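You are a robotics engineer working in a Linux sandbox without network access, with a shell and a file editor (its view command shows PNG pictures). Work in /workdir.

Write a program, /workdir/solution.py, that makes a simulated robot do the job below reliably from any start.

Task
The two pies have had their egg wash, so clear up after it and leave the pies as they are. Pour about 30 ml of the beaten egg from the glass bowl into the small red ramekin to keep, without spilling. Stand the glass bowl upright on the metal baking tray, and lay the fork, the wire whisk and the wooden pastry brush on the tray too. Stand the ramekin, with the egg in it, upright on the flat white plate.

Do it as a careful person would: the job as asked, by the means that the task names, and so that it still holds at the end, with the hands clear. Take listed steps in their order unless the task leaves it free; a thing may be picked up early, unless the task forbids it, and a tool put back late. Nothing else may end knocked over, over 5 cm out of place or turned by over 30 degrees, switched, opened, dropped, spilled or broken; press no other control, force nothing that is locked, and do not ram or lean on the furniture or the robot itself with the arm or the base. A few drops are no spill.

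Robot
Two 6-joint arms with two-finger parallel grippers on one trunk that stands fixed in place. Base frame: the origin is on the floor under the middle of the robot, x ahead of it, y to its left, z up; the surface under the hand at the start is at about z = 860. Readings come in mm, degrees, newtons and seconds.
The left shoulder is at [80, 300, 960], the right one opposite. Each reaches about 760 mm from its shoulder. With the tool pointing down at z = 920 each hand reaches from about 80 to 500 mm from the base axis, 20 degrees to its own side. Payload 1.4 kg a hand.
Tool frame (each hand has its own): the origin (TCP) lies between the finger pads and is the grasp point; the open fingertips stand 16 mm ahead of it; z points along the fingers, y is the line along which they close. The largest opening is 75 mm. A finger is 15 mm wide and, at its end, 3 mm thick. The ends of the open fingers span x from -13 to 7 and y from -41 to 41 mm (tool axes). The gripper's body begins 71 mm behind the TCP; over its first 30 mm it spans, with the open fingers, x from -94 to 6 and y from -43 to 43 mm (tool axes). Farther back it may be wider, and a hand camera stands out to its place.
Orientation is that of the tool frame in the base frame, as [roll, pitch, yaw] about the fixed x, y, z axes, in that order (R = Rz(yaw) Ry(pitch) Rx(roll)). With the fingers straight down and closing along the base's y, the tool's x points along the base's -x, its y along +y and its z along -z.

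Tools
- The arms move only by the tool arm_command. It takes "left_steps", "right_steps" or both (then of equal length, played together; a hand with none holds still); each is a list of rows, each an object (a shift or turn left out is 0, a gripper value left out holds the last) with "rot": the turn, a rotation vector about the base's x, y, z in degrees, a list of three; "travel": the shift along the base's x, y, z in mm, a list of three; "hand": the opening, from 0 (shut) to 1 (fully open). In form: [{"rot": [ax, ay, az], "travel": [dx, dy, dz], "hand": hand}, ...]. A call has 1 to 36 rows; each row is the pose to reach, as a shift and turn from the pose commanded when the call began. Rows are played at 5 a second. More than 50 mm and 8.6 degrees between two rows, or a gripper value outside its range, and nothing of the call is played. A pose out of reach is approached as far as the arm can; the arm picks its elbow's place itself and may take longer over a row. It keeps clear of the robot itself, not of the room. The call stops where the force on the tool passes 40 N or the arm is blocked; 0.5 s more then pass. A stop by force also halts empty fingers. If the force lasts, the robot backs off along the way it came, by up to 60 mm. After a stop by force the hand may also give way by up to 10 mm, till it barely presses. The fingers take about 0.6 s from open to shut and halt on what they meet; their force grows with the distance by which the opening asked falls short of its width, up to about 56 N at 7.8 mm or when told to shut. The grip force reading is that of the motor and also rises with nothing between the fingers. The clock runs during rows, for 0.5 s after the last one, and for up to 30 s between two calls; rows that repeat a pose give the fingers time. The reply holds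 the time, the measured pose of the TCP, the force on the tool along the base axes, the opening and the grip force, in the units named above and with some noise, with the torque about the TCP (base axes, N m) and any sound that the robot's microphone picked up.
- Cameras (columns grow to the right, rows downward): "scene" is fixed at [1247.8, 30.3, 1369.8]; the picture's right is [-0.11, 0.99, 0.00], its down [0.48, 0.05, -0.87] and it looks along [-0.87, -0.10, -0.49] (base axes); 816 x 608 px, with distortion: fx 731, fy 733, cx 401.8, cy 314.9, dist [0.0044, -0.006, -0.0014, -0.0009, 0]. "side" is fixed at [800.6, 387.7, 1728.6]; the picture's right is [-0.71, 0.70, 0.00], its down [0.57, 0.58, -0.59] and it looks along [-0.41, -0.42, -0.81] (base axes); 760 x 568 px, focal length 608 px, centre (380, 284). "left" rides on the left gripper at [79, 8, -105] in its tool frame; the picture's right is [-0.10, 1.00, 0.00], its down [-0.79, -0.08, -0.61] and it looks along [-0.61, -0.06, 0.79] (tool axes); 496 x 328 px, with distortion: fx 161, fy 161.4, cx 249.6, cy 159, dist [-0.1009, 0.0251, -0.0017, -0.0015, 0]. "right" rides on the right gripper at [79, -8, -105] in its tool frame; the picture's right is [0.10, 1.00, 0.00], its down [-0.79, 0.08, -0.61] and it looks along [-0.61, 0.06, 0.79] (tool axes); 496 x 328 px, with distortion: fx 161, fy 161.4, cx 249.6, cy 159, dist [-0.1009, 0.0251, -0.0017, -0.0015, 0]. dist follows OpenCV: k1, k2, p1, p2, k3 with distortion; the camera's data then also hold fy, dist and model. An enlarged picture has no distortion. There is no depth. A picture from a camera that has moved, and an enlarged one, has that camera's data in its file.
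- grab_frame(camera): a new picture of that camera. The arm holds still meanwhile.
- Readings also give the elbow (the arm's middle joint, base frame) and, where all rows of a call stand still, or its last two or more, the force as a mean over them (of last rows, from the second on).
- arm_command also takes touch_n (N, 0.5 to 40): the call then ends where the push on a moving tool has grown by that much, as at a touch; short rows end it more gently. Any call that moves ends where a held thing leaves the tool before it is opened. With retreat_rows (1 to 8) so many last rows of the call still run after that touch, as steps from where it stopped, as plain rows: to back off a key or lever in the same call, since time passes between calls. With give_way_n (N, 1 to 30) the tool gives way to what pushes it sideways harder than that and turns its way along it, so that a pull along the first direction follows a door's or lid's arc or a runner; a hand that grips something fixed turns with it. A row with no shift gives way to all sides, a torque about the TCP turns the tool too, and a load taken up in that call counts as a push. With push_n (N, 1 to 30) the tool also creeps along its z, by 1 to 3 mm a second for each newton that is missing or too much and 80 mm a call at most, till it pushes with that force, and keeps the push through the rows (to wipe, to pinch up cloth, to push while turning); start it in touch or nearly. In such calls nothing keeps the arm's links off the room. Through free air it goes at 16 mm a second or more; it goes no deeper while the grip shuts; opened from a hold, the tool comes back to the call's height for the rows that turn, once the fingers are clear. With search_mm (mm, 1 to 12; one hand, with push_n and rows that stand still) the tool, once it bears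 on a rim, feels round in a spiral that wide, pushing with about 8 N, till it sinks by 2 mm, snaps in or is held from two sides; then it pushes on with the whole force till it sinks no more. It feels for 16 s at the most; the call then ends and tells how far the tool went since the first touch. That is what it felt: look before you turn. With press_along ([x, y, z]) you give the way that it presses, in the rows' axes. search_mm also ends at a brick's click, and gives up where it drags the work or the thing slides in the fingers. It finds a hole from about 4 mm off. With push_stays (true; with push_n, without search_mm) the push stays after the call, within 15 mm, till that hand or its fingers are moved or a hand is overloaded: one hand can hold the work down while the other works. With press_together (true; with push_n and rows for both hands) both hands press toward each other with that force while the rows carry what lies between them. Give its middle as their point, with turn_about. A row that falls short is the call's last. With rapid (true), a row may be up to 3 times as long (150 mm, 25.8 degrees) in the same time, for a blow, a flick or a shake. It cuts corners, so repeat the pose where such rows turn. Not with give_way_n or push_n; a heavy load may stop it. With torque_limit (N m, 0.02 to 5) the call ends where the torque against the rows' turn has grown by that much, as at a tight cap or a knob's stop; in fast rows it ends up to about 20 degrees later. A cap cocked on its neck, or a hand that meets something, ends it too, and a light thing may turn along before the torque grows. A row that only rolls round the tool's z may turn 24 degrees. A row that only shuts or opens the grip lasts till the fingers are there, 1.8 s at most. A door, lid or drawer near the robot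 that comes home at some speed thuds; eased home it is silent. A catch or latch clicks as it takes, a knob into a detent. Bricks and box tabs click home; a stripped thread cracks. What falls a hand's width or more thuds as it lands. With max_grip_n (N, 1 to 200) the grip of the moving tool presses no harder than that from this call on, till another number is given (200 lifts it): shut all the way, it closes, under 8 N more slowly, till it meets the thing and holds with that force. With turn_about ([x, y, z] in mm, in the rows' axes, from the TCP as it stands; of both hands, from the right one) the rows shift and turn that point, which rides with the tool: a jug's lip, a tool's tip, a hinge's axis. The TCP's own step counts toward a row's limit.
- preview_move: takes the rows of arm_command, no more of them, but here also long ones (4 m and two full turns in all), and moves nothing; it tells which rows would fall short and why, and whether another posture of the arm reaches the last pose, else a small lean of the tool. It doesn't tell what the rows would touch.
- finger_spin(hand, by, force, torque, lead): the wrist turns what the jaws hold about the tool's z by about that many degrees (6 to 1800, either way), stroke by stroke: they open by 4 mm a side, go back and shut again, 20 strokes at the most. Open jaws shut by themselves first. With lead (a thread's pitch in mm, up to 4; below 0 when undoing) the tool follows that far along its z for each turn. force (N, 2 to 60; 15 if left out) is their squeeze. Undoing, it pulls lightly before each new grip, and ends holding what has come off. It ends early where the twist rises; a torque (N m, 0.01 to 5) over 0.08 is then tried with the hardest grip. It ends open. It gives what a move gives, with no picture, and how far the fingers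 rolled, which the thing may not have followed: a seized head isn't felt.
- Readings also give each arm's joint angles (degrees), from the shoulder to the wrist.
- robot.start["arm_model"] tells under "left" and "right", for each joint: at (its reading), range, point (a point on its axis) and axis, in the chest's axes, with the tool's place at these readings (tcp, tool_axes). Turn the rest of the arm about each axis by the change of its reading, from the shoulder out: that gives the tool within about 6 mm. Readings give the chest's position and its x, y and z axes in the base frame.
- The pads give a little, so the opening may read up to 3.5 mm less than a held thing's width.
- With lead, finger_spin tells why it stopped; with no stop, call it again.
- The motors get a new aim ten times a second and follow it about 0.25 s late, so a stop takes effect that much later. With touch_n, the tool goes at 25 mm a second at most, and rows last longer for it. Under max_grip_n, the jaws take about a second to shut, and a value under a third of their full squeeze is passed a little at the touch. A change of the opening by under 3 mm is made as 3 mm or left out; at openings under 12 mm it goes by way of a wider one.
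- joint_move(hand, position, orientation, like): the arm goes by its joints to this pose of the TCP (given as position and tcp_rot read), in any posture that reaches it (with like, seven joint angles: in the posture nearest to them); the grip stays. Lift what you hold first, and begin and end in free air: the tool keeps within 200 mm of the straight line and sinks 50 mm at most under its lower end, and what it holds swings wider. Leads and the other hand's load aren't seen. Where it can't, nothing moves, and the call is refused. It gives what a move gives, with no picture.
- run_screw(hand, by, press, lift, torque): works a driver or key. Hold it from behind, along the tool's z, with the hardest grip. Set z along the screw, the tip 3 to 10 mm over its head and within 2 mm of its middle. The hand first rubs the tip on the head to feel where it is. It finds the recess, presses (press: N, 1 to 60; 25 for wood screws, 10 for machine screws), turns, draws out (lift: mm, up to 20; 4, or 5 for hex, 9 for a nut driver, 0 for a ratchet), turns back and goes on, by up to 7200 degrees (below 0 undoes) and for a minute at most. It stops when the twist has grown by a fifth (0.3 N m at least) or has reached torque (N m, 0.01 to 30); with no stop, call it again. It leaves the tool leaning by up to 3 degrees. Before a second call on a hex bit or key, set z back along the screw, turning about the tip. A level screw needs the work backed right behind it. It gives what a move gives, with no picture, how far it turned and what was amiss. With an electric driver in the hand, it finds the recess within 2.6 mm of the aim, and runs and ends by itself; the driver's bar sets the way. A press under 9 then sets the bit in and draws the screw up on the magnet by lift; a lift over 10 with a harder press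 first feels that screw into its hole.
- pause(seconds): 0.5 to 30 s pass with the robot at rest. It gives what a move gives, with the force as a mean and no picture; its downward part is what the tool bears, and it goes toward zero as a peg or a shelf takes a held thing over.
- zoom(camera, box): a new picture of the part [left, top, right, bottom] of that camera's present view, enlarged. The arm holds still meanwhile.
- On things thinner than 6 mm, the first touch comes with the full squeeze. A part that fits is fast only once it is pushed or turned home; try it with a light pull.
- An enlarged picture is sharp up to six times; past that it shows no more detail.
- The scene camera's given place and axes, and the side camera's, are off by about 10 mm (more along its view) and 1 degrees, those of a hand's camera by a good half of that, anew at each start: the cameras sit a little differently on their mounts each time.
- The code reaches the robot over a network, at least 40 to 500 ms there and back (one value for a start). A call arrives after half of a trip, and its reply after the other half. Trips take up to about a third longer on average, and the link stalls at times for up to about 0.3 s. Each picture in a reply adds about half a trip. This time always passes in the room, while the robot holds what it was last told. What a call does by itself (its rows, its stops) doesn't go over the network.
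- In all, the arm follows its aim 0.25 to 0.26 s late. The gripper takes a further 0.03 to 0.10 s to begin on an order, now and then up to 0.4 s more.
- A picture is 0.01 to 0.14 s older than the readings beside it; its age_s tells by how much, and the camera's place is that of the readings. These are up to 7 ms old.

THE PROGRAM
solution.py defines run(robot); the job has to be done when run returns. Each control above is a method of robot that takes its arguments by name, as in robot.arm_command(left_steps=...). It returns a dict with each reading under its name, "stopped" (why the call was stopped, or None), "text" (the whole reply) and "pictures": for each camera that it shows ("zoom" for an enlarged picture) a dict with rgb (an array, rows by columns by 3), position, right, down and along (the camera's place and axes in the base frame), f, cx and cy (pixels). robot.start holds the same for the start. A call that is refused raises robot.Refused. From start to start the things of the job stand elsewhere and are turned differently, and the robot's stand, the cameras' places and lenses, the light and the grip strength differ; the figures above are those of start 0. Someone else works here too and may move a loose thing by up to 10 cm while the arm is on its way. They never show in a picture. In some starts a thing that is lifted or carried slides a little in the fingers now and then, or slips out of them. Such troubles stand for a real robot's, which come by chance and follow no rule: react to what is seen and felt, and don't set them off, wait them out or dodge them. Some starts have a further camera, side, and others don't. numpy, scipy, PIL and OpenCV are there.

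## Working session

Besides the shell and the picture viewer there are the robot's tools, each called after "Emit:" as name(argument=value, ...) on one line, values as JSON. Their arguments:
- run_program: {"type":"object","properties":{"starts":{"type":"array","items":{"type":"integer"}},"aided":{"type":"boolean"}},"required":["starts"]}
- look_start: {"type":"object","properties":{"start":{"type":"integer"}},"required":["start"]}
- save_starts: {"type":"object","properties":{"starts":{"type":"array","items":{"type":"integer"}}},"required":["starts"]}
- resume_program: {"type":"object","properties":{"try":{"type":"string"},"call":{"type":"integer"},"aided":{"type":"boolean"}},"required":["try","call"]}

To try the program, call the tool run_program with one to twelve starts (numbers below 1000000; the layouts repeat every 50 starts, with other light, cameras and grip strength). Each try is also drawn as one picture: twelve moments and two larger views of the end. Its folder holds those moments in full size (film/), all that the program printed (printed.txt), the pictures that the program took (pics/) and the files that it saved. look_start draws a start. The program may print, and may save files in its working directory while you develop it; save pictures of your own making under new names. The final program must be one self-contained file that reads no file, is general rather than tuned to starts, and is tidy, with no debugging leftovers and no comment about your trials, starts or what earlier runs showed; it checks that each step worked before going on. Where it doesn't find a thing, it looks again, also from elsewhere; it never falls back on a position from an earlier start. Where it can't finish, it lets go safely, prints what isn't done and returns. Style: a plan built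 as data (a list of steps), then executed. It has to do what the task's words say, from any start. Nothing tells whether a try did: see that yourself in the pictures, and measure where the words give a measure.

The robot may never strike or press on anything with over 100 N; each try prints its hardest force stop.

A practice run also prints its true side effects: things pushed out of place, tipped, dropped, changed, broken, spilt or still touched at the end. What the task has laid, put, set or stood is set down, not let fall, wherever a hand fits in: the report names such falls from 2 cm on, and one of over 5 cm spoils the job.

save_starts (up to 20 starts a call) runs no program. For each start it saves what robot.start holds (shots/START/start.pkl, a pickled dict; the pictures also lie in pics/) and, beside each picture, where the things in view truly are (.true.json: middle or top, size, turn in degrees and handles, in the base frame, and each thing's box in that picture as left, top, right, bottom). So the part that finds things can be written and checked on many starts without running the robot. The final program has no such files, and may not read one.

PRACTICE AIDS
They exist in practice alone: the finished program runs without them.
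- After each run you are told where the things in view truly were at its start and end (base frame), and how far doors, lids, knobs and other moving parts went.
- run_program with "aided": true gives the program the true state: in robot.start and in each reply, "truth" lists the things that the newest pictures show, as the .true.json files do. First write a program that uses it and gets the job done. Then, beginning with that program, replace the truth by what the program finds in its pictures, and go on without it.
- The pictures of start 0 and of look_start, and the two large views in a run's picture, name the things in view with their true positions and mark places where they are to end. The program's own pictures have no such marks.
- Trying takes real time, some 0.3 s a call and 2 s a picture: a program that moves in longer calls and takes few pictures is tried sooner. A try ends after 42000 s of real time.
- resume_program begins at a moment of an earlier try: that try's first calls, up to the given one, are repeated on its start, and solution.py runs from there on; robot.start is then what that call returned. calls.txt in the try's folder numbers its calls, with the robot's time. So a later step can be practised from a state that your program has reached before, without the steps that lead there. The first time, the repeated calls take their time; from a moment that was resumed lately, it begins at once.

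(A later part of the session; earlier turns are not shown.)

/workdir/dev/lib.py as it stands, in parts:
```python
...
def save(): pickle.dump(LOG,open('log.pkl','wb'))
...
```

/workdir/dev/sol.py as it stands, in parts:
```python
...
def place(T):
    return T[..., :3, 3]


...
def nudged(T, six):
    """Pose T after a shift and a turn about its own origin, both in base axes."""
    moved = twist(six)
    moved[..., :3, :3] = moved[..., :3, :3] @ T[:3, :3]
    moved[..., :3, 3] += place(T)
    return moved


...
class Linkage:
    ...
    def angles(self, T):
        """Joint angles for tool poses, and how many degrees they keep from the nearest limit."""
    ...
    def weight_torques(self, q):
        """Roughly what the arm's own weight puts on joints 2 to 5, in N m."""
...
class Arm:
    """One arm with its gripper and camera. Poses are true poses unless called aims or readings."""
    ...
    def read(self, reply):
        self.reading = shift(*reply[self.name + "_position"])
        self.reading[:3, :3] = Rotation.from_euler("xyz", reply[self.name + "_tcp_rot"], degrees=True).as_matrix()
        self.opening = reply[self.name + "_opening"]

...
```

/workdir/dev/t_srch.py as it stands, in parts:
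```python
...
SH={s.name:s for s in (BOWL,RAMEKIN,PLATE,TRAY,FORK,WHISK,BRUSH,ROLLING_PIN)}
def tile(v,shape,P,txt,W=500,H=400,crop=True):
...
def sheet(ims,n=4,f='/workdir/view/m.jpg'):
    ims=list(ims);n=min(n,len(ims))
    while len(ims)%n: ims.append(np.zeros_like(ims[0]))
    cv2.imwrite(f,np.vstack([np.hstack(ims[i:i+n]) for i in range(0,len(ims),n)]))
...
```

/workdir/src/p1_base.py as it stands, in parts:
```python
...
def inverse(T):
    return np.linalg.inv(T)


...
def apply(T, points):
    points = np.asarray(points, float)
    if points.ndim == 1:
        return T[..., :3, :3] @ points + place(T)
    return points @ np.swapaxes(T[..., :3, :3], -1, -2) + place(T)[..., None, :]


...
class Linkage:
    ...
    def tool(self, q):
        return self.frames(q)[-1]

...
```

```bash
cd /workdir && for s in 0 2 3 5; do echo == $s; grep -E "LOW|WRONG|!!|FAIL|egg|tip|POURED|check|Error" runs/014_start$s/notes.txt | sed 's/np.float..//g; s/lag.*F None//' | cut -c1-140; done
```

```text
== 0
[38]    check glass bowl open 5.1  lean 3 ('err', [-5.0, 4.0, 3.0], 'tilt', 3, 'z', 893.0)
[46]    check glass bowl open 4.9  lean 0 ('err', [-5.0, 4.0, 2.0], 'tilt', 1, 'z', 937.0)
[48] egg ((48.15267775346407), (0.7373413))
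[48] tip -21 49.7 poured 0.0
[63]    check glass bowl open 4.9  lean 0 ('err', [-4.0, 6.0, 1.0], 'tilt', 1, 'z', 942.0)
[65] egg ((27.998245142646997), (0.70812887))
[65] tip -20 54.3 poured 20.2
[80]    check glass bowl open 4.9  lean 0 ('err', [-5.0, 6.0, 2.0], 'tilt', 1, 'z', 941.0)
[82] egg ((18.824698409265853), (0.7553822))
[90]    check glass bowl open 4.9  lean 0 ('err', [-2.0, 6.0, 3.0], 'tilt', 1, 'z', 909.0)
[111]    check fork open 13.2  lean 1 ('err', [-3.0, 7.0, -1.0], 'tilt', 1, 'z', 882.0)
[115]    check fork open 13.2  lean 0 ('err', [-0.0, 5.0, 0.0], 'tilt', 0, 'z', 889.0)
[129] search whisk 1 hand 400 [0.45, 0.33, 0.31] LOW [ 385.9 -138.1  879.6] 91 err 7  0s
[138]    check whisk open 19.2  lean 4 ('err', [-4.0, 12.0, -7.0], 'tilt', 1, 'z', 900.0)
[145]    check whisk open 19.2  lean 4 ('err', [1.0, 13.0, -6.0], 'tilt', 1, 'z', 908.0)
[165]    check pastry brush open 11.9  lean 2 ('err', [-4.0, 3.0, -2.0], 'tilt', 22, 'z', 885.0)
[171]    check pastry brush open 11.9  lean 1 ('err', [-2.0, 3.0, -0.0], 'tilt', 23, 'z', 893.0)
[193]    check ramekin open 8.1  lean 2 ('err', [-2.0, 6.0, 3.0], 'tilt', 3, 'z', 885.0)
[200]    check ramekin open 8.1  lean 1 ('err', [-2.0, 6.0, 3.0], 'tilt', 3, 'z', 902.0)
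[207] POURED 29.3
[209] search fork 1 scene 64 [0.56, 0.26, 0.25] LOW [ 592.7 -266.8  864. ] 16 err 4  0s
[210] search whisk 1 scene 64 [0.52, 0.31, 0.27] LOW [ 569.8 -124.5  883.6] 45 err 7  0s
== 2
[1] !! arm_command None ['left hand out of reach, approached as far as the arm can: row 5 (row 5: joint 4 at its end (1 is at the shoulder);
[20] search rolling pin 3 scene 5952 [0.47, 0.47, 0.45]  [735.5 315.4 881. ] 165 err 69 WRONG 8s
[20] search whisk 2 hand 11160 [0.5, 0.48, 0.44] LOW [ 448.7 -146.1  879.6] 91 err 4  13s
[35]    check glass bowl open 4.9  lean 3 ('err', [14.0, 1.0, 0.0], 'tilt', 2, 'z', 897.0)
[43]    check glass bowl open 4.6  lean 0 ('err', [10.0, -2.0, 0.0], 'tilt', 3, 'z', 941.0)
[45] egg ((48.73606573661642), (0.50221777))
[45] tip -20 49.5 poured 0.0
[61]    check glass bowl open 4.6  lean 1 ('err', [10.0, 1.0, -0.0], 'tilt', 3, 'z', 940.0)
[63] egg ((31.428861361645705), (0.5195871))
[63] tip -20 55.1 poured 17.3
[77]    check glass bowl open 4.1  lean 0 ('err', [9.0, 1.0, -1.0], 'tilt', 6, 'z', 944.0)
[79] egg ((20.17126379591102), (0.545959))
[87]    check glass bowl open 4.1  lean 1 ('err', [8.0, -2.0, -1.0], 'tilt', 5, 'z', 906.0)
[108]    check fork open 0.0  lean 1 ('err', [-34.0, 62.0, 15.0], 'tilt', 0, 'z', 866.0)
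[108] FAILURE the fork is not in the hand
    sol.run(robot);k=K[0];note('POURED %.1f'%k.egg_poured)
    check_load(kitchen)
    SAVE.append(('inhand',len(REC),l.shape.name,[lite(l.arm.look(apply(l.pose,l.shape.body*1.3))),lite(k.scene.look(b))],l.arm.pose,l.pose[N
  File "/workdir/dev/sol.py", line 1368, in check_load
== 3
[20] search whisk 2 hand 11160 [0.52, 0.45, 0.41] LOW [ 391.2 -174.6  879.6] -86 err 5  16s
[39]    check glass bowl open 4.6  lean 3 ('err', [13.0, -3.0, 0.0], 'tilt', 3, 'z', 893.0)
[47]    check glass bowl open 4.6  lean 0 ('err', [12.0, -4.0, 1.0], 'tilt', 2, 'z', 940.0)
[49] egg ((56.95097533576943), (0.4479873))
[49] tip -18 46.6 poured 0.0
[64]    check glass bowl open 4.6  lean 0 ('err', [12.0, -3.0, 0.0], 'tilt', 3, 'z', 943.0)
[66] egg ((32.75957309198214), (0.49941567))
[66] tip -18 48.9 poured 24.2
[83]    check glass bowl open 4.6  lean 0 ('err', [12.0, -2.0, 1.0], 'tilt', 2, 'z', 939.0)
[85] egg ((27.551281925531384), (0.485184))
[91]    check glass bowl open 4.6  lean 0 ('err', [14.0, -2.0, 0.0], 'tilt', 2, 'z', 910.0)
[112]    check fork open 13.5  lean 1 ('err', [12.0, -0.0, -1.0], 'tilt', 1, 'z', 883.0)
[118]    check fork open 13.5  lean 0 ('err', [14.0, 1.0, -1.0], 'tilt', 1, 'z', 891.0)
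[130] search whisk 1 hand 400 [0.4, 0.32, 0.32] LOW [ 392.5 -171.2  879.6] -86 err 7  0s
[137]    check whisk open 19.4  lean 4 ('err', [12.0, 6.0, -7.0], 'tilt', 1, 'z', 900.0)
[142]    check whisk open 19.4  lean 30 ('err', [19.0, -6.0, -7.0], 'tilt', 29, 'z', 913.0)
[163]    check pastry brush open 12.4  lean 2 ('err', [11.0, -4.0, -1.0], 'tilt', 18, 'z', 885.0)
[170]    check pastry brush open 11.9  lean 15 ('err', [13.0, 3.0, 1.0], 'tilt', 5, 'z', 891.0)
[195]    check ramekin open 7.0  lean 3 ('err', [16.0, -2.0, 2.0], 'tilt', 3, 'z', 885.0)
[202]    check ramekin open 3.8  lean 1 ('err', [11.0, 6.0, 18.0], 'tilt', 9, 'z', 889.0)
[209] POURED 29.4
== 5
[20] search baking tray 3 scene 5952 [0.54, 0.54, 0.44]  [598.  -99.9 860. ] -90 err 18 WRONG 11s
[20] search plate 3 scene 23808 [0.63, 0.35, 0.32]  [715.4 209.2 860. ] 0 err 15 WRONG 3s
[20] search glass bowl 2 hand 11160 [0.24, 0.11, 0.09] LOW [436.7 267.4 860. ] 0 err 1  3s
[37]    check glass bowl open 4.6  lean 3 ('err', [20.0, -1.0, 1.0], 'tilt', 3, 'z', 894.0)
[45]    check glass bowl open 3.8  lean 0 ('err', [16.0, -2.0, 3.0], 'tilt', 4, 'z', 937.0)
[47] egg ((48.97556024523187), (0.7311537))
[47] tip -15 49.4 poured 0.0
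[64]    check glass bowl open 3.8  lean 0 ('err', [16.0, -1.0, 3.0], 'tilt', 5, 'z', 938.0)
[66] egg ((26.32097448360947), (0.7339019))
[66] tip -15 52.8 poured 22.7
[81]    check glass bowl open 3.8  lean 0 ('err', [17.0, -0.0, 3.0], 'tilt', 5, 'z', 940.0)
[83] egg ((18.038332449704217), (0.7031572))
[91]    check glass bowl open 3.8  lean 0 ('err', [13.0, -3.0, 3.0], 'tilt', 5, 'z', 905.0)
[110]    check fork open 12.4  lean 1 ('err', [16.0, -5.0, -1.0], 'tilt', 1, 'z', 883.0)
[117]    check fork open 12.4  lean 0 ('err', [9.0, -1.0, 2.0], 'tilt', 6, 'z', 886.0)
[128] search whisk 1 hand 420 [0.48, 0.39, 0.34] LOW [406.8 -98.6 879.6] 90 err 2  0s
[137]    check whisk open 19.4  lean 4 ('err', [16.0, 1.0, -8.0], 'tilt', 1, 'z', 901.0)
[144]    check whisk open 19.4  lean 30 ('err', [22.0, -2.0, -8.0], 'tilt', 30, 'z', 913.0)
[167]    check pastry brush open 11.9  lean 2 ('err', [18.0, 3.0, 1.0], 'tilt', 17, 'z', 880.0)
[174]    check pastry brush open 11.9  lean 1 ('err', [18.0, -1.0, -1.0], 'tilt', 18, 'z', 893.0)
[195]    check ramekin open 7.8  lean 3 ('err', [23.0, -3.0, 2.0], 'tilt', 6, 'z', 887.0)
[202]    check ramekin open 7.8  lean 2 ('err', [21.0, 1.0, 6.0], 'tilt', 5, 'z', 903.0)
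[209] POURED 30.9
[211] search fork 1 scene 72 [0.62, 0.36, 0.29] LOW [ 612.3 -242.9  864. ] 179 err 6  0s
[214] search ramekin 1 scene 64 [0.49, 0.38]  [720.9 194.3 869. ] 0 err 16 WRONG 0s
```

```bash
cd /workdir && cat > dev/t_calls.py <<'P'
import sys; sys.path.insert(0,'/workdir/dev')
from harness import *
run,a,b=sys.argv[1],int(sys.argv[2]),int(sys.argv[3]);names=sys.argv[4:]
st,rec=pickle.load(open(f'/workdir/runs/{run}/rec.pkl','rb'))
for i in range(a,min(b,len(rec))):
    n,kw,r=rec[i];h='left' if 'left_steps' in kw else 'right' if 'right_steps' in kw else None
    tr=[(t['name'][:5],[int(x) for x in t['centre']],t.get('yaw'),t.get('tilt')) for t in r.get('truth') or [] if any(x in t['name'] for x in names)]
    print(i+1,n[:5],h and (h[0],len(kw[h+'_steps']),r['clock'],r[h+'_position'],r[h+'_opening'],r[h+'_force']) or kw.get('camera'),*tr)
P
python3 dev/t_calls.py 014_start2 94 108 fork; python3 dev/t_calls.py 014_start0 186 206 ramekin plate; grep "move.* ramekin" runs/014_start*/notes.txt | cut -c1-170
```

```text
95 zoom scene ('fork', [352, -92, 866], -90.0, 0)
96 arm_c ('r', 15, 165.6, [351.8, -65.4, 952.9], 75.1, [-2.0, -3.5, -0.9]) ('fork', [352, -92, 866], -90.0, 0)
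97 arm_c ('r', 2, 166.7, [352.7, -64.5, 952.6], 75.1, [-2.2, -2.8, -1.0]) ('fork', [352, -92, 866], -90.0, 0)
98 zoom right ('fork', [352, -92, 866], -90.0, 0)
99 zoom right ('fork', [352, -92, 866], -90.0, 0)
100 arm_c ('r', 5, 169.1, [355.6, -61.6, 941.7], 30.4, [-0.2, -0.3, 1.5]) ('fork', [393, -155, 866], -94.0, 0)
101 arm_c ('r', 8, 171.3, [356.4, -58.4, 886.6], 30.4, [0.6, -1.0, 2.0]) ('fork', [393, -155, 866], -94.0, 0)
102 arm_c ('r', 2, 172.4, [353.7, -58.4, 881.4], 30.4, [0.7, -0.9, 2.2]) ('fork', [393, -155, 866], -94.0, 0)
103 arm_c ('r', 2, 173.4, [353.2, -59.1, 880.5], 30.4, [2.3, 2.1, 3.2]) ('fork', [393, -155, 866], -94.0, 0)
104 arm_c ('r', 2, 174.5, [353.0, -58.9, 880.6], 30.4, [2.2, 1.7, 2.9]) ('fork', [393, -155, 866], -94.0, 0)
105 arm_c ('r', 3, 175.9, [352.0, -60.0, 880.7], 0.0, [-0.1, -1.7, -0.5]) ('fork', [393, -155, 866], -94.0, 0)
106 arm_c ('r', 6, 177.8, [352.2, -60.9, 896.7], 0.0, [2.9, 2.7, -1.3]) ('fork', [393, -155, 866], -94.0, 0)
107 zoom right ('fork', [393, -155, 866], -94.0, 0)
108 zoom scene ('fork', [393, -155, 866], -94.0, 0)
187 arm_c ('l', 8, 295.1, [528.4, 156.8, 911.8], 30.2, [-0.5, -0.6, 1.9]) ('ramek', [530, 120, 883], 90.0, 0) ('side ', [700, 160, 870], 90.0, 0)
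188 arm_c ('l', 2, 296.2, [527.1, 158.4, 907.5], 30.2, [-0.9, -0.4, 0.8]) ('ramek', [530, 120, 883], 90.0, 0) ('side ', [700, 160, 870], 90.0, 0)
189 arm_c ('l', 2, 297.3, [525.6, 158.2, 905.8], 30.2, [-0.3, -0.8, 0.6]) ('ramek', [530, 120, 883], 90.0, 0) ('side ', [700, 160, 870], 90.0, 0)
190 arm_c ('l', 3, 298.8, [526.2, 157.1, 906.7], 8.4, [-2.5, 1.3, 2.0]) ('ramek', [527, 119, 884], 84.0, 1) ('side ', [700, 160, 870], 90.0, 0)
191 arm_c ('l', 6, 300.6, [519.6, 159.5, 910.8], 8.1, [0.5, 0.8, -4.9]) ('ramek', [520, 122, 885], 84.0, 3) ('side ', [700, 160, 870], 90.0, 0)
192 zoom left ('ramek', [520, 122, 885], 84.0, 3) ('side ', [700, 160, 870], 90.0, 0)
193 zoom scene ('ramek', [520, 122, 885], 84.0, 3) ('side ', [700, 160, 870], 90.0, 0)
194 arm_c ('l', 13, 304.5, [683.0, 197.6, 924.5], 8.1, [-2.8, -1.2, -0.4]) ('ramek', [680, 155, 898], 82.0, 3) ('side ', [813, 200, 870], 91.0, 0)
195 arm_c ('l', 2, 305.6, [690.1, 201.2, 928.2], 8.1, [-8.5, 1.5, -1.8]) ('ramek', [688, 158, 902], 82.0, 2) ('side ', [820, 203, 870], 91.0, 0)
196 arm_c ('l', 2, 306.7, [700.1, 204.0, 937.5], 8.1, [-8.8, 1.5, -3.3]) ('ramek', [699, 161, 911], 83.0, 2) ('side ', [821, 203, 870], 91.0, 0)
197 arm_c ('l', 2, 307.7, [700.8, 204.3, 930.7], 8.1, [8.7, -1.5, -0.1]) ('ramek', [700, 162, 903], 83.0, 3) ('side ', [821, 203, 870], 91.0, 0)
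198 arm_c ('l', 2, 308.8, [695.3, 203.5, 930.2], 8.1, [0.8, -0.7, -3.0]) ('ramek', [695, 163, 902], 83.0, 3) ('side ', [821, 203, 870], 91.0, 0)
199 zoom left ('ramek', [695, 163, 902], 83.0, 3) ('side ', [821, 203, 870], 91.0, 0)
200 zoom scene ('ramek', [695, 163, 902], 83.0, 3) ('side ', [821, 203, 870], 91.0, 0)
201 arm_c ('l', 7, 311.5, [703.2, 202.8, 927.6], 8.1, [1.8, -0.4, 0.4]) ('ramek', [704, 161, 901], 83.0, 5) ('side ', [821, 203, 870], 91.0, 0)
202 arm_c ('l', 2, 312.6, [702.3, 202.9, 927.0], 8.1, [2.0, -1.2, -0.2]) ('ramek', [703, 161, 900], 83.0, 5) ('side ', [821, 203, 870], 91.0, 0)
203 arm_c ('l', 2, 313.7, [701.0, 201.3, 925.1], 8.1, [6.1, -1.2, 1.1]) ('ramek', [702, 161, 899], 84.0, 4) ('side ', [821, 203, 872], 91.0, 2)
204 arm_c ('l', 3, 315.2, [693.9, 202.8, 918.5], 17.0, [-1.1, 0.5, -0.7]) ('ramek', [699, 160, 894], 84.0, 18) ('side ', [821, 203, 870], 91.0, 0)
205 arm_c ('l', 2, 316.4, [692.2, 203.2, 913.6], 30.0, [1.3, 0.1, -0.4]) ('ramek', [699, 160, 894], 84.0, 18) ('side ', [821, 203, 870], 91.0, 0)
206 arm_c ('l', 9, 318.9, [668.6, 204.6, 970.2], 30.0, [5.7, -0.1, 0.5]) ('ramek', [699, 160, 894], 84.0, 18) ('side ', [821, 203, 870], 91.0, 0)
runs/014_start0/notes.txt:[191]    move6 ramekin open 8.1 lag [ -5.5   1.2 -16.5] F [0.5, 0.8, -4.9] lean 2 ('err', [-2.0, 6.0, 3.0], 'tilt', 3, 'z', 885.0)
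runs/014_start0/notes.txt:[194]    move13 ramekin open 8.1 lag [-12.9  -4.4 -11.7] F [-2.8, -1.2, -0.4] lean 4 ('err', [-1.0, 8.0, 2.0], 'tilt', 3, 'z', 898.0)
runs/014_start0/notes.txt:[201]    move7 ramekin open 8.1 lag [ 7.8  0.5 11.4] F [1.8, -0.4, 0.4] lean 3 ('err', [-2.0, 7.0, 2.0], 'tilt', 5, 'z', 901.0)
runs/014_start0/notes.txt:[204]    move3 ramekin open 17.0 lag [-1.8  0.7  2.8] F [-1.1, 0.5, -0.7] lean 0 ('err', [-7.0, 8.0, -0.0], 'tilt', 18, 'z', 894.0)
runs/014_start3/notes.txt:[193]    move6 ramekin open 7.0 lag [ -6.7   0.2 -18.2] F [-0.4, 0.6, -4.0] lean 3 ('err', [16.0, -2.0, 2.0], 'tilt', 3, 'z', 885.0)
runs/014_start3/notes.txt:[196]    move12 ramekin open 3.8 lag [-9.3 -5.8 -3.8] F [-6.9, 1.0, 0.2] lean 3 ('err', [12.0, 7.0, 18.0], 'tilt', 11, 'z', 890.0)
runs/014_start3/notes.txt:[203]    move7 ramekin open 3.8 lag [ 5.   0.7 12. ] F [5.7, -1.0, 2.8] lean 2 ('err', [12.0, 5.0, 16.0], 'tilt', 6, 'z', 887.0)
runs/014_start3/notes.txt:[206]    move3 ramekin open 13.0 lag [3.5 0.5 7. ] F [1.2, -0.1, 0.8] lean 2 ('err', [13.0, 5.0, 15.0], 'tilt', 0, 'z', 883.0)
runs/014_start5/notes.txt:[193]    move6 ramekin open 7.8 lag [ -6.5   2.8 -14.2] F [-0.1, -0.5, -3.7] lean 3 ('err', [23.0, -3.0, 2.0], 'tilt', 6, 'z', 887.0)
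runs/014_start5/notes.txt:[196]    move14 ramekin open 7.8 lag [-13.8  -2.8  -6.9] F [-2.8, 0.8, 0.3] lean 4 ('err', [23.0, 2.0, 3.0], 'tilt', 7, 'z', 900.0)
runs/014_start5/notes.txt:[203]    move7 ramekin open 7.8 lag [ 6.8 -0.3  9.2] F [6.2, -0.4, 1.3] lean 1 ('err', [22.0, 1.0, 3.0], 'tilt', 4, 'z', 897.0)
runs/014_start5/notes.txt:[206]    move3 ramekin open 16.7 lag [4.6 0.4 1. ] F [5.3, -0.7, 0.8] lean 1 ('err', [22.0, 2.0, 4.0], 'tilt', 9, 'z', 889.0)
```

```bash
cd /workdir && cat > dev/t_lag.py <<'P'
import sys; sys.path.insert(0,'/workdir/dev')
from sol import *; from harness import *
import matplotlib
P
python3 -c "import matplotlib" ; cat > dev/t_lag.py <<'P'
import sys,glob; sys.path.insert(0,'/workdir/dev')
from sol import *; from harness import *
class R: pass
def data(run):
    st,rec=pickle.load(open(f'{run}/rec.pkl','rb'));r=R();r.start=fat(st);A={n:Arm(r,n) for n in('left','right')};out=[]
    for i,(n,kw,rep) in enumerate(rec):
        for h,a in A.items():
            if h+'_steps' in kw:
                rows=kw[h+'_steps'];qs=[a.linkage.angles(a.aim)[0]]+[a.linkage.angles(nudged(a.aim,x['travel']+x['rot']))[0] for x in rows]
                q0=a.linkage.angles(a.reading)[0];a.aim=nudged(a.aim,rows[-1]['travel']+rows[-1]['rot']);a.read(rep)
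                if rep['stopped'] or 'out of reach' in rep['text']: a.aim=a.reading;continue
                q=a.linkage.angles(a.reading)[0]
                out.append(dict(i=i+1,h=h,n=len(rows),qs=np.array(qs),q0=q0,q=q,open=a.opening,tau=a.linkage.weight_torques(q),p=place(a.reading),F=rep[h+'_force']))
    return out
if __name__=='__main__':
    np.set_printoptions(precision=2)
    for d in data(sys.argv[1]):
        if d['h']==sys.argv[2] and int(sys.argv[3])<=d['i']<=int(sys.argv[4]): print(d['i'],d['n'],'%4.1f'%d['open'],'moved',' '.join('%6.1f'%x for x in d['q']-d['q0']),' lag',' '.join('%5.2f'%x for x in d['q']-d['qs'][-1]),' tau',d['tau'][:3].round(1))
P
python3 dev/t_lag.py runs/014_start0 left 0 300
```

```text
1 10 75.1 moved   -0.0   -3.5  -18.5   22.7    0.0   -0.0  lag  0.05  0.50  0.42 -0.20 -0.00  0.05  tau [5.9 5.2 0.2]
2 7 75.1 moved    1.5  -45.0   12.0    0.6   -1.1   -0.7  lag -0.37  0.46 -0.58 -0.34 -0.12 -0.27  tau [-0.2  5.3  1.1]
6 9 75.1 moved   12.8   59.5  -35.1   -3.8   -1.2   16.3  lag -0.33 -0.62  0.50 -0.26  0.09 -0.56  tau [8.3 5.5 0.5]
13 9 75.1 moved  -12.1  -59.7   35.1    3.9    1.2  -15.8  lag  0.37  0.22 -0.59 -0.21 -0.18  0.27  tau [-0.3  5.3  1.1]
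22 8 75.1 moved   -5.2   30.8    7.9  -43.7  -12.0    2.2  lag -0.06 -0.54  0.25  0.34  0.17 -0.48  tau [4.7 6.2 1.2]
23 2 75.1 moved    0.1    0.5    0.0   -0.1    0.1    0.2  lag -0.02 -0.47  0.48  0.54  0.41 -0.69  tau [4.8 6.2 1.2]
24 2 75.1 moved   -0.1    0.4   -0.6   -0.3   -0.4    0.6  lag -0.08 -0.07  0.07  0.50  0.27 -0.36  tau [4.9 6.2 1.2]
25 2 75.1 moved    0.0   -0.0    0.0    0.0    0.0    0.0  lag -0.11  0.21 -0.21  0.53  0.21 -0.12  tau [4.9 6.2 1.2]
26 2 75.1 moved    0.0    0.0   -0.0    0.0    0.0   -0.4  lag -0.12  0.51 -0.52  0.58  0.17 -0.28  tau [4.9 6.2 1.2]
31 5 29.7 moved    0.3    0.6    1.9   -3.6    0.2    0.3  lag  0.05 -0.39 -0.64  0.55  0.28 -0.10  tau [4.9 6.2 1.2]
32 8 29.7 moved    0.9    6.8    6.5  -13.4    0.2    0.7  lag -0.18 -0.60 -0.35  0.49 -0.17 -0.40  tau [5.6 5.9 1.2]
33 2 29.7 moved   -0.0    0.9    0.2   -0.4   -0.1    0.3  lag -0.29 -0.34 -0.26  0.07 -0.56 -0.34  tau [5.7 5.9 1.2]
34 2 29.7 moved    0.2   -0.0    0.0    0.1    0.6    0.2  lag -0.16 -0.25 -0.21 -0.19 -0.30 -0.15  tau [5.7 5.9 1.2]
35 3  5.1 moved   -0.1   -0.0    0.0   -0.1   -0.3   -0.1  lag -0.22 -0.25 -0.21 -0.29 -0.64 -0.20  tau [5.7 5.9 1.2]
36 6  5.1 moved    0.0   -0.6   -2.9    6.6    0.6   -0.2  lag  0.08  1.25  0.87  0.72  0.44 -0.03  tau [5.7 5.9 1.1]
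39 13  4.9 moved    4.8   33.6  -54.5   22.7   -7.7  -13.2  lag -0.31  0.33  0.22  0.99  1.35 -0.06  tau [10.7  6.1  1.1]
40 5  4.9 moved    0.1    0.1    1.5   -1.5   -0.0   -0.1  lag -0.23  0.48 -0.62  1.83  1.31 -0.17  tau [10.7  6.1  1.1]
41 2  4.9 moved    0.1   -0.0    1.0   -2.0   -1.2   -0.2  lag -0.35  0.79 -0.07  1.36  1.17 -0.55  tau [10.7  6.2  1.1]
42 2  4.9 moved    0.1    0.0    0.0   -0.2    0.0    0.2  lag -0.41  1.15  0.28  1.06  1.30 -0.63  tau [10.7  6.2  1.1]
43 2  4.9 moved    0.3   -0.2   -0.2    0.3   -0.0    0.2  lag -0.20  1.31  0.43  1.04  1.42 -0.57  tau [10.7  6.2  1.1]
44 2  4.9 moved   -0.0   -0.0    0.0    0.0   -0.0   -0.0  lag -0.08  1.52  0.61  0.99  1.53 -0.59  tau [10.7  6.2  1.1]
49 15  4.9 moved   13.8   -5.9    2.5   -2.2   33.7   -7.4  lag -0.33  1.53  0.00  1.74 -0.95  0.16  tau [10.1  6.3  1.2]
50 2  4.9 moved    0.1   -0.5    0.9   -0.7    1.4   -0.3  lag -0.27  1.25  0.39  1.62 -0.86  0.22  tau [10.   6.3  1.3]
51 2  4.9 moved    0.1    0.0    0.0   -0.0    0.6   -0.0  lag -0.16  1.02  0.80  1.44 -0.47  0.26  tau [10.   6.3  1.3]
52 2  4.9 moved   -0.0    0.0    0.0   -0.0    0.1    0.1  lag -0.08  0.86  1.09  1.39 -0.17  0.38  tau [10.   6.3  1.2]
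53 2  4.9 moved   -0.1    0.1   -0.3    0.0   -0.2   -0.4  lag -0.07  0.77  1.03  1.35 -0.08  0.03  tau [10.   6.3  1.3]
55 25  4.9 moved    7.1   -0.0    2.1   -4.2   15.5   -4.0  lag -0.42  0.85  0.27  1.57 -1.52  0.46  tau [10.   6.3  1.3]
57 20  4.9 moved  -20.8    4.8   -6.0    7.2  -50.0   11.7  lag  0.24 -0.34  0.66  0.77  1.62 -0.64  tau [10.5  6.2  1.2]
59 2  4.9 moved    0.0    0.0    0.0    0.0    0.0    0.0  lag  0.26 -0.24  0.49  0.85  1.58 -0.71  tau [10.5  6.2  1.2]
60 2  4.9 moved   -0.3    1.0    0.3   -0.0   -1.0    0.6  lag  0.20 -0.13  0.15  0.76  1.52 -0.56  tau [10.7  6.2  1.1]
61 2  4.9 moved    0.0    0.1    0.5   -0.1   -0.2    0.2  lag  0.22 -0.14  0.24  0.59  1.42 -0.35  tau [10.7  6.2  1.1]
66 17  4.9 moved   16.9   -5.2    4.4   -3.9   40.9   -9.0  lag -0.28  1.19  0.16  1.29 -1.10  0.23  tau [10.1  6.3  1.2]
67 2  4.9 moved    0.5   -0.4    0.0   -0.0    2.1   -0.4  lag -0.14  1.67 -0.07  2.04 -0.89  0.51  tau [10.   6.3  1.2]
68 2  4.9 moved   -0.0   -0.5    0.5   -0.8    0.3   -0.6  lag -0.09  1.53  0.68  1.38 -0.66  0.12  tau [10.   6.3  1.2]
69 2  4.9 moved   -0.1   -0.1   -0.0   -0.1   -0.0    0.2  lag -0.11  1.30  0.95  1.04 -0.53  0.02  tau [10.   6.3  1.2]
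70 2  4.9 moved    0.0   -0.0    0.0   -0.0   -0.1   -0.1  lag -0.14  1.28  1.00  0.99 -0.53 -0.14  tau [10.   6.3  1.3]
72 22  4.9 moved    6.1    0.1    1.1   -3.2   13.4   -3.2  lag -0.35  0.68 -0.21  1.96 -1.45  0.76  tau [10.   6.3  1.2]
74 21  4.9 moved  -23.3    4.3   -5.5    7.7  -55.5   12.7  lag  0.20 -0.19  0.69  0.89  1.38 -0.69  tau [10.5  6.2  1.2]
76 2  4.9 moved    0.0    0.0   -0.0    0.0    0.0    0.0  lag  0.23 -0.14  0.60  0.92  1.40 -0.66  tau [10.5  6.2  1.2]
77 2  4.9 moved   -0.2    1.4   -0.2    0.2   -0.9    0.1  lag  0.19 -0.21  0.81  0.75  1.31 -0.66  tau [10.6  6.2  1.1]
78 2  4.9 moved    0.0    0.4   -0.4    0.3    0.0    0.1  lag  0.22 -0.19  0.70  0.81  1.43 -0.60  tau [10.6  6.2  1.1]
84 18  4.9 moved   38.3   13.9  -17.2   23.4   52.1   93.7  lag -0.26  0.86 -0.35  1.57 -1.08 -0.58  tau [11.7  5.7  0.6]
85 2  4.9 moved    0.1    0.0    0.1   -0.8    0.7    0.4  lag -0.34  1.53 -0.48  2.08 -1.22 -0.62  tau [11.7  5.7  0.6]
86 2  4.9 moved    0.2   -0.5    1.1   -1.8    0.4    0.1  lag -0.20  1.64  0.50  0.94 -1.10 -0.70  tau [11.7  5.7  0.6]
87 2  4.9 moved   -0.0   -0.3   -0.3    0.6   -0.0   -0.1  lag -0.09  1.40  1.27  0.55 -0.99 -0.87  tau [11.7  5.7  0.6]
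88 2  4.9 moved   -0.1    0.0   -0.7    0.3   -0.1    0.4  lag -0.06  1.28  0.83  0.89 -0.90 -0.65  tau [11.7  5.7  0.6]
91 7  4.9 moved    0.0    0.1    4.0   -4.3    0.0    0.1  lag -0.06  1.69 -0.50  1.57 -0.87 -0.61  tau [11.7  5.7  0.6]
92 2  4.9 moved    0.1   -0.7    1.5   -1.3    0.1    0.0  lag  0.01  1.20  0.18  0.67 -0.82 -0.40  tau [11.7  5.7  0.7]
93 2  4.9 moved   -0.1    0.0   -0.2    0.7   -0.0    0.1  lag -0.04  0.86  0.34  0.70 -0.79 -0.12  tau [11.7  5.7  0.6]
94 3 13.8 moved    0.1    0.0    0.0   -0.5    0.1   -0.1  lag  0.01  0.88  0.35  0.22 -0.66 -0.18  tau [11.7  5.7  0.7]
95 2 30.0 moved   -0.0   -0.2    0.1   -0.3    0.1    0.1  lag -0.00  0.72  0.70 -0.32 -0.59 -0.05  tau [11.7  5.7  0.7]
96 9 30.0 moved    2.3    0.9  -17.3   18.8    0.2    2.5  lag -0.08 -0.63  0.40 -0.03 -0.11  0.04  tau [11.5  5.5  0.6]
97 13 30.0 moved  -42.0  -85.9   68.4    0.4  -33.0  -87.5  lag  0.58  0.10 -0.37 -0.21  0.44  0.62  tau [-0.3  5.3  1.1]
180 11 75.1 moved   19.8   49.3   -1.4  -65.3   15.0   12.9  lag -0.04 -0.30  0.00  0.96 -0.33 -0.00  tau [7.5 6.3 1.4]
181 2 75.1 moved    0.1    0.3   -0.3   -0.3    0.5    0.0  lag  0.03 -0.23 -0.34  1.46 -0.06  0.04  tau [7.6 6.3 1.4]
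186 2 30.2 moved   -0.2    1.7    0.7   -3.7   -0.0   -0.0  lag  0.17 -0.53 -0.56  0.76  0.16  0.22  tau [7.8 6.3 1.5]
187 8 30.2 moved   -1.2    8.8    1.0  -10.0   -0.6   -0.8  lag  0.21 -0.40 -0.80  0.99  0.45  0.27  tau [8.8 6.  1.5]
188 2 30.2 moved   -0.4    0.1    0.8   -0.7   -0.8   -0.3  lag  0.03 -0.40 -0.71  0.46  0.22  0.21  tau [8.7 5.9 1.5]
189 2 30.2 moved    0.1   -0.0    0.3   -0.1   -0.1   -0.2  lag -0.01 -0.43 -0.46 -0.03  0.04  0.04  tau [8.7 5.9 1.5]
190 3  8.4 moved    0.1    0.1   -0.3    0.2   -0.1    0.1  lag  0.05 -0.37 -0.76  0.19 -0.06  0.19  tau [8.7 5.9 1.5]
191 6  8.1 moved   -0.0   -0.8   -1.9    5.4   -0.0    0.0  lag  0.01  1.38  0.79  0.17 -0.30  0.03  tau [8.7 6.  1.4]
194 13  8.1 moved  -10.4   33.2  -56.9   23.0   -9.5   -8.7  lag  0.54  0.04  0.46  3.10 -0.25 -0.04  tau [13.2  6.5  1.4]
195 2  8.1 moved   -0.4    0.4   -0.6   -1.4    0.1   -0.0  lag  0.55  0.29  0.47  4.14 -0.40 -0.13  tau [13.3  6.5  1.5]
196 2  8.1 moved   -0.4    1.8   -4.4    1.3    0.1   -0.0  lag  0.33  0.70 -0.07  3.01 -0.30 -0.37  tau [13.5  6.6  1.5]
197 2  8.1 moved    0.0    0.0    1.6   -1.8    0.3    0.1  lag  0.19  1.98 -0.86  2.35 -0.05 -0.36  tau [13.5  6.6  1.5]
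198 2  8.1 moved    0.1   -1.7    3.2   -1.4    0.0    0.1  lag  0.18  1.62  0.26  1.70  0.14 -0.27  tau [13.3  6.6  1.5]
201 7  8.1 moved   -0.1   -0.3    3.1   -5.8   -0.1    0.1  lag  0.08  1.02 -0.83  0.37  0.01 -0.21  tau [13.3  6.6  1.5]
202 2  8.1 moved    0.0   -0.2    0.4   -0.1    0.0   -0.0  lag -0.04  0.67 -0.93 -1.09  0.08 -0.10  tau [13.3  6.6  1.5]
203 2  8.1 moved    0.2   -0.0    0.3    0.1    0.0    0.1  lag -0.01  0.28 -0.77 -2.48  0.15  0.13  tau [13.3  6.6  1.5]
204 3 17.0 moved   -0.0   -0.0    0.0    2.3   -0.0   -0.0  lag -0.04  0.25 -0.76 -0.16  0.15  0.12  tau [13.2  6.5  1.5]
205 2 30.0 moved   -0.0    0.1    0.7   -0.2   -0.0    0.0  lag -0.06  0.35  0.09 -0.60  0.10  0.15  tau [13.2  6.5  1.5]
206 9 30.0 moved    0.2   -8.0    1.2    6.9    0.1   -0.0  lag -0.22  1.32 -0.52 -0.07 -0.23 -0.03  tau [12.5  6.6  1.5]
207 14 30.0 moved   -8.4  -84.8   53.6   51.6   -5.2   -4.2  lag -0.20  0.21  0.65 -0.43  0.03 -0.22  tau [-0.2  5.4  1.1]Traceback (most recent call last):
  File "<string>", line 1, in <module>
    import matplotlib
ModuleNotFoundError: No module named 'matplotlib'
```

```bash
cd /workdir && cat > dev/t_lag2.py <<'P'
from t_lag import *
import re
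np.set_printoptions(precision=2)
names=['glass bowl','ramekin','whisk','fork']
for run in sys.argv[1:]:
    D=data(run);st,rec=pickle.load(open(f'{run}/rec.pkl','rb'));r=R();r.start=fat(st);A={n:Arm(r,n) for n in('left','right')}
    held={int(m[1]):m[2] for m in re.finditer(r'\[(\d+)\]\s+move\d+ (.*?) open',open(run+'/notes.txt').read())}
    X=[[] for _ in range(6)];Y=[[] for _ in range(6)]
    for d in D:
        if d['n']<8: continue
        L=A[d['h']].linkage;s=np.zeros(6)
        for dq in np.diff(d['qs'],axis=0): s=np.clip(s+dq/.6,-1,1)
        lev=np.zeros(6);w=np.zeros(4)
        if d['i'] in held and held[d['i']] in names:
            c=[t['centre'] for t in rec[d['i']-1][2]['truth'] if t['name']==held[d['i']]]
            if not c: continue
            loc=apply(inverse(L.tool(d['q'])),c[0]);lev=-(apply(L.tool(d['q']+np.eye(6)*.1),loc)[:,2]-c[0][2])/np.radians(.1)/1000;w[names.index(held[d['i']])]=1
        tau=np.r_[0,d['tau'],0]
        for j in range(6):
            if abs(s[j])==1: X[j].append([-s[j],tau[j],*(w*lev[j])]);Y[j].append(d['q'][j]-d['qs'][-1][j])
    print(run)
    for j in range(6):
        x,y=np.array(X[j]),np.array(Y[j]);p=np.linalg.lstsq(x,y,rcond=None)[0];print(j+1,len(y),p,'rms',y.std().round(2),(y-x@p).std().round(2))
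P
cd dev; python3 t_lag2.py ../runs/014_start{0,3,5} ../runs/013_start2 ../runs/010_start{8,24,41}
```

```text
../runs/014_start0
1 30 [1.76e-01 0.00e+00 1.33e+12 0.00e+00 0.00e+00 0.00e+00] rms 0.26 0.17
2 31 [0.48 0.01 1.19 0.58 0.   0.  ] rms 0.61 0.32
3 31 [ 0.43  0.    0.77 -0.   -0.68 -0.09] rms 0.51 0.28
4 35 [ 0.4   0.1  10.47 -0.    2.9   2.27] rms 0.75 0.25
5 28 [  0.14   1.29  13.83  -0.   -14.73   8.09] rms 0.75 0.24
6 32 [   0.31   -0.      9.67    0.   -135.27 -378.57] rms 0.42 0.19
../runs/014_start3
1 30 [ 2.46e-01  3.05e-05 -1.40e+11  0.00e+00  0.00e+00  0.00e+00] rms 0.28 0.15
2 28 [ 0.45 -0.01  1.34  0.    0.    0.  ] rms 0.63 0.31
3 31 [ 0.41  0.01  1.2  -4.12  0.    2.93] rms 0.65 0.35
4 34 [  0.48   0.02  10.36  25.49   0.   -38.5 ] rms 1.02 0.28
5 24 [  0.37   0.22  10.07 -15.62   0.    -1.24] rms 0.67 0.16
6 31 [   0.34   -0.     13.77    0.44    0.   -512.71] rms 0.46 0.18
../runs/014_start5
1 30 [1.71e-01 0.00e+00 6.73e+11 4.84e+12 0.00e+00 0.00e+00] rms 0.27 0.21
2 32 [0.5  0.01 0.8  0.   0.   0.  ] rms 0.57 0.27
3 33 [ 0.47  0.02  1.26  2.28  0.64 -1.31] rms 0.52 0.25
4 37 [ 0.35 -0.1  13.43 23.25  3.76 10.47] rms 0.92 0.26
5 30 [  0.34   0.13  12.29 -35.08   4.3  -32.11] rms 0.69 0.2
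6 32 [   0.36   -0.     10.13   26.54    0.   -855.22] rms 0.44 0.2
../runs/013_start2
1 23 [ 1.45e-01  0.00e+00 -6.58e+11  0.00e+00  0.00e+00  0.00e+00] rms 0.48 0.47
2 27 [0.59 0.02 0.76 0.   1.48 0.  ] rms 0.73 0.31
3 25 [ 0.38  0.04  2.54  0.   -3.31  0.  ] rms 0.66 0.35
4 26 [ 0.37 -0.04  9.78  0.   13.29  0.  ] rms 0.82 0.22
5 20 [0.19 1.15 7.2  0.   3.29 0.  ] rms 0.61 0.27
6 25 [ 0.17  0.   15.39  0.    0.    0.  ] rms 0.49 0.36
../runs/010_start8
1 21 [0.27 0.   0.   0.   0.   0.  ] rms 0.31 0.14
2 22 [ 0.54 -0.01  0.    0.    0.    0.  ] rms 0.58 0.17
3 23 [0.5  0.01 0.   0.   0.   0.  ] rms 0.53 0.18
4 21 [0.31 0.06 0.   0.   0.   0.  ] rms 0.35 0.13
5 18 [0.19 1.19 0.   0.   0.   0.  ] rms 0.34 0.19
6 21 [0.28 0.   0.   0.   0.   0.  ] rms 0.34 0.19
../runs/010_start24
1 20 [0.14 0.   0.   0.   0.   0.  ] rms 0.31 0.28
2 22 [0.55 0.01 0.   0.   0.   0.  ] rms 0.62 0.29
3 22 [ 0.38 -0.    0.    0.    0.    0.  ] rms 0.43 0.21
4 20 [0.23 0.03 0.   0.   0.   0.  ] rms 0.3 0.18
5 20 [0.11 1.32 0.   0.   0.   0.  ] rms 0.34 0.26
6 20 [0.16 0.   0.   0.   0.   0.  ] rms 0.37 0.35
../runs/010_start41
1 20 [0.22 0.   0.   0.   0.   0.  ] rms 0.29 0.19
2 22 [ 0.37 -0.01  0.    0.    0.    0.  ] rms 0.5 0.31
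3 22 [0.3  0.02 0.   0.   0.   0.  ] rms 0.42 0.3
4 19 [ 0.42 -0.03  0.    0.    0.    0.  ] rms 0.47 0.22
5 19 [0.17 1.35 0.   0.   0.   0.  ] rms 0.32 0.17
6 20 [0.28 0.   0.   0.   0.   0.  ] rms 0.36 0.24
```

```bash
cd /workdir && python3 - <<'P'
import sys; sys.path.insert(0,'/workdir/dev')
from t_srch import *
ims=[]
for run in ('014_start5','014_start3'):
  for s in [s for s in pickle.load(open(f'/workdir/runs/{run}/save.pkl','rb')) if s[0]=='inhand'][4::2]:
        for v in s[3]: ims.append(tile(v,SH[s[2]],s[5],f'{s[1]} {s[2]}',500,340,False))
sheet(ims,4)
P
```

```text
(no output)
```

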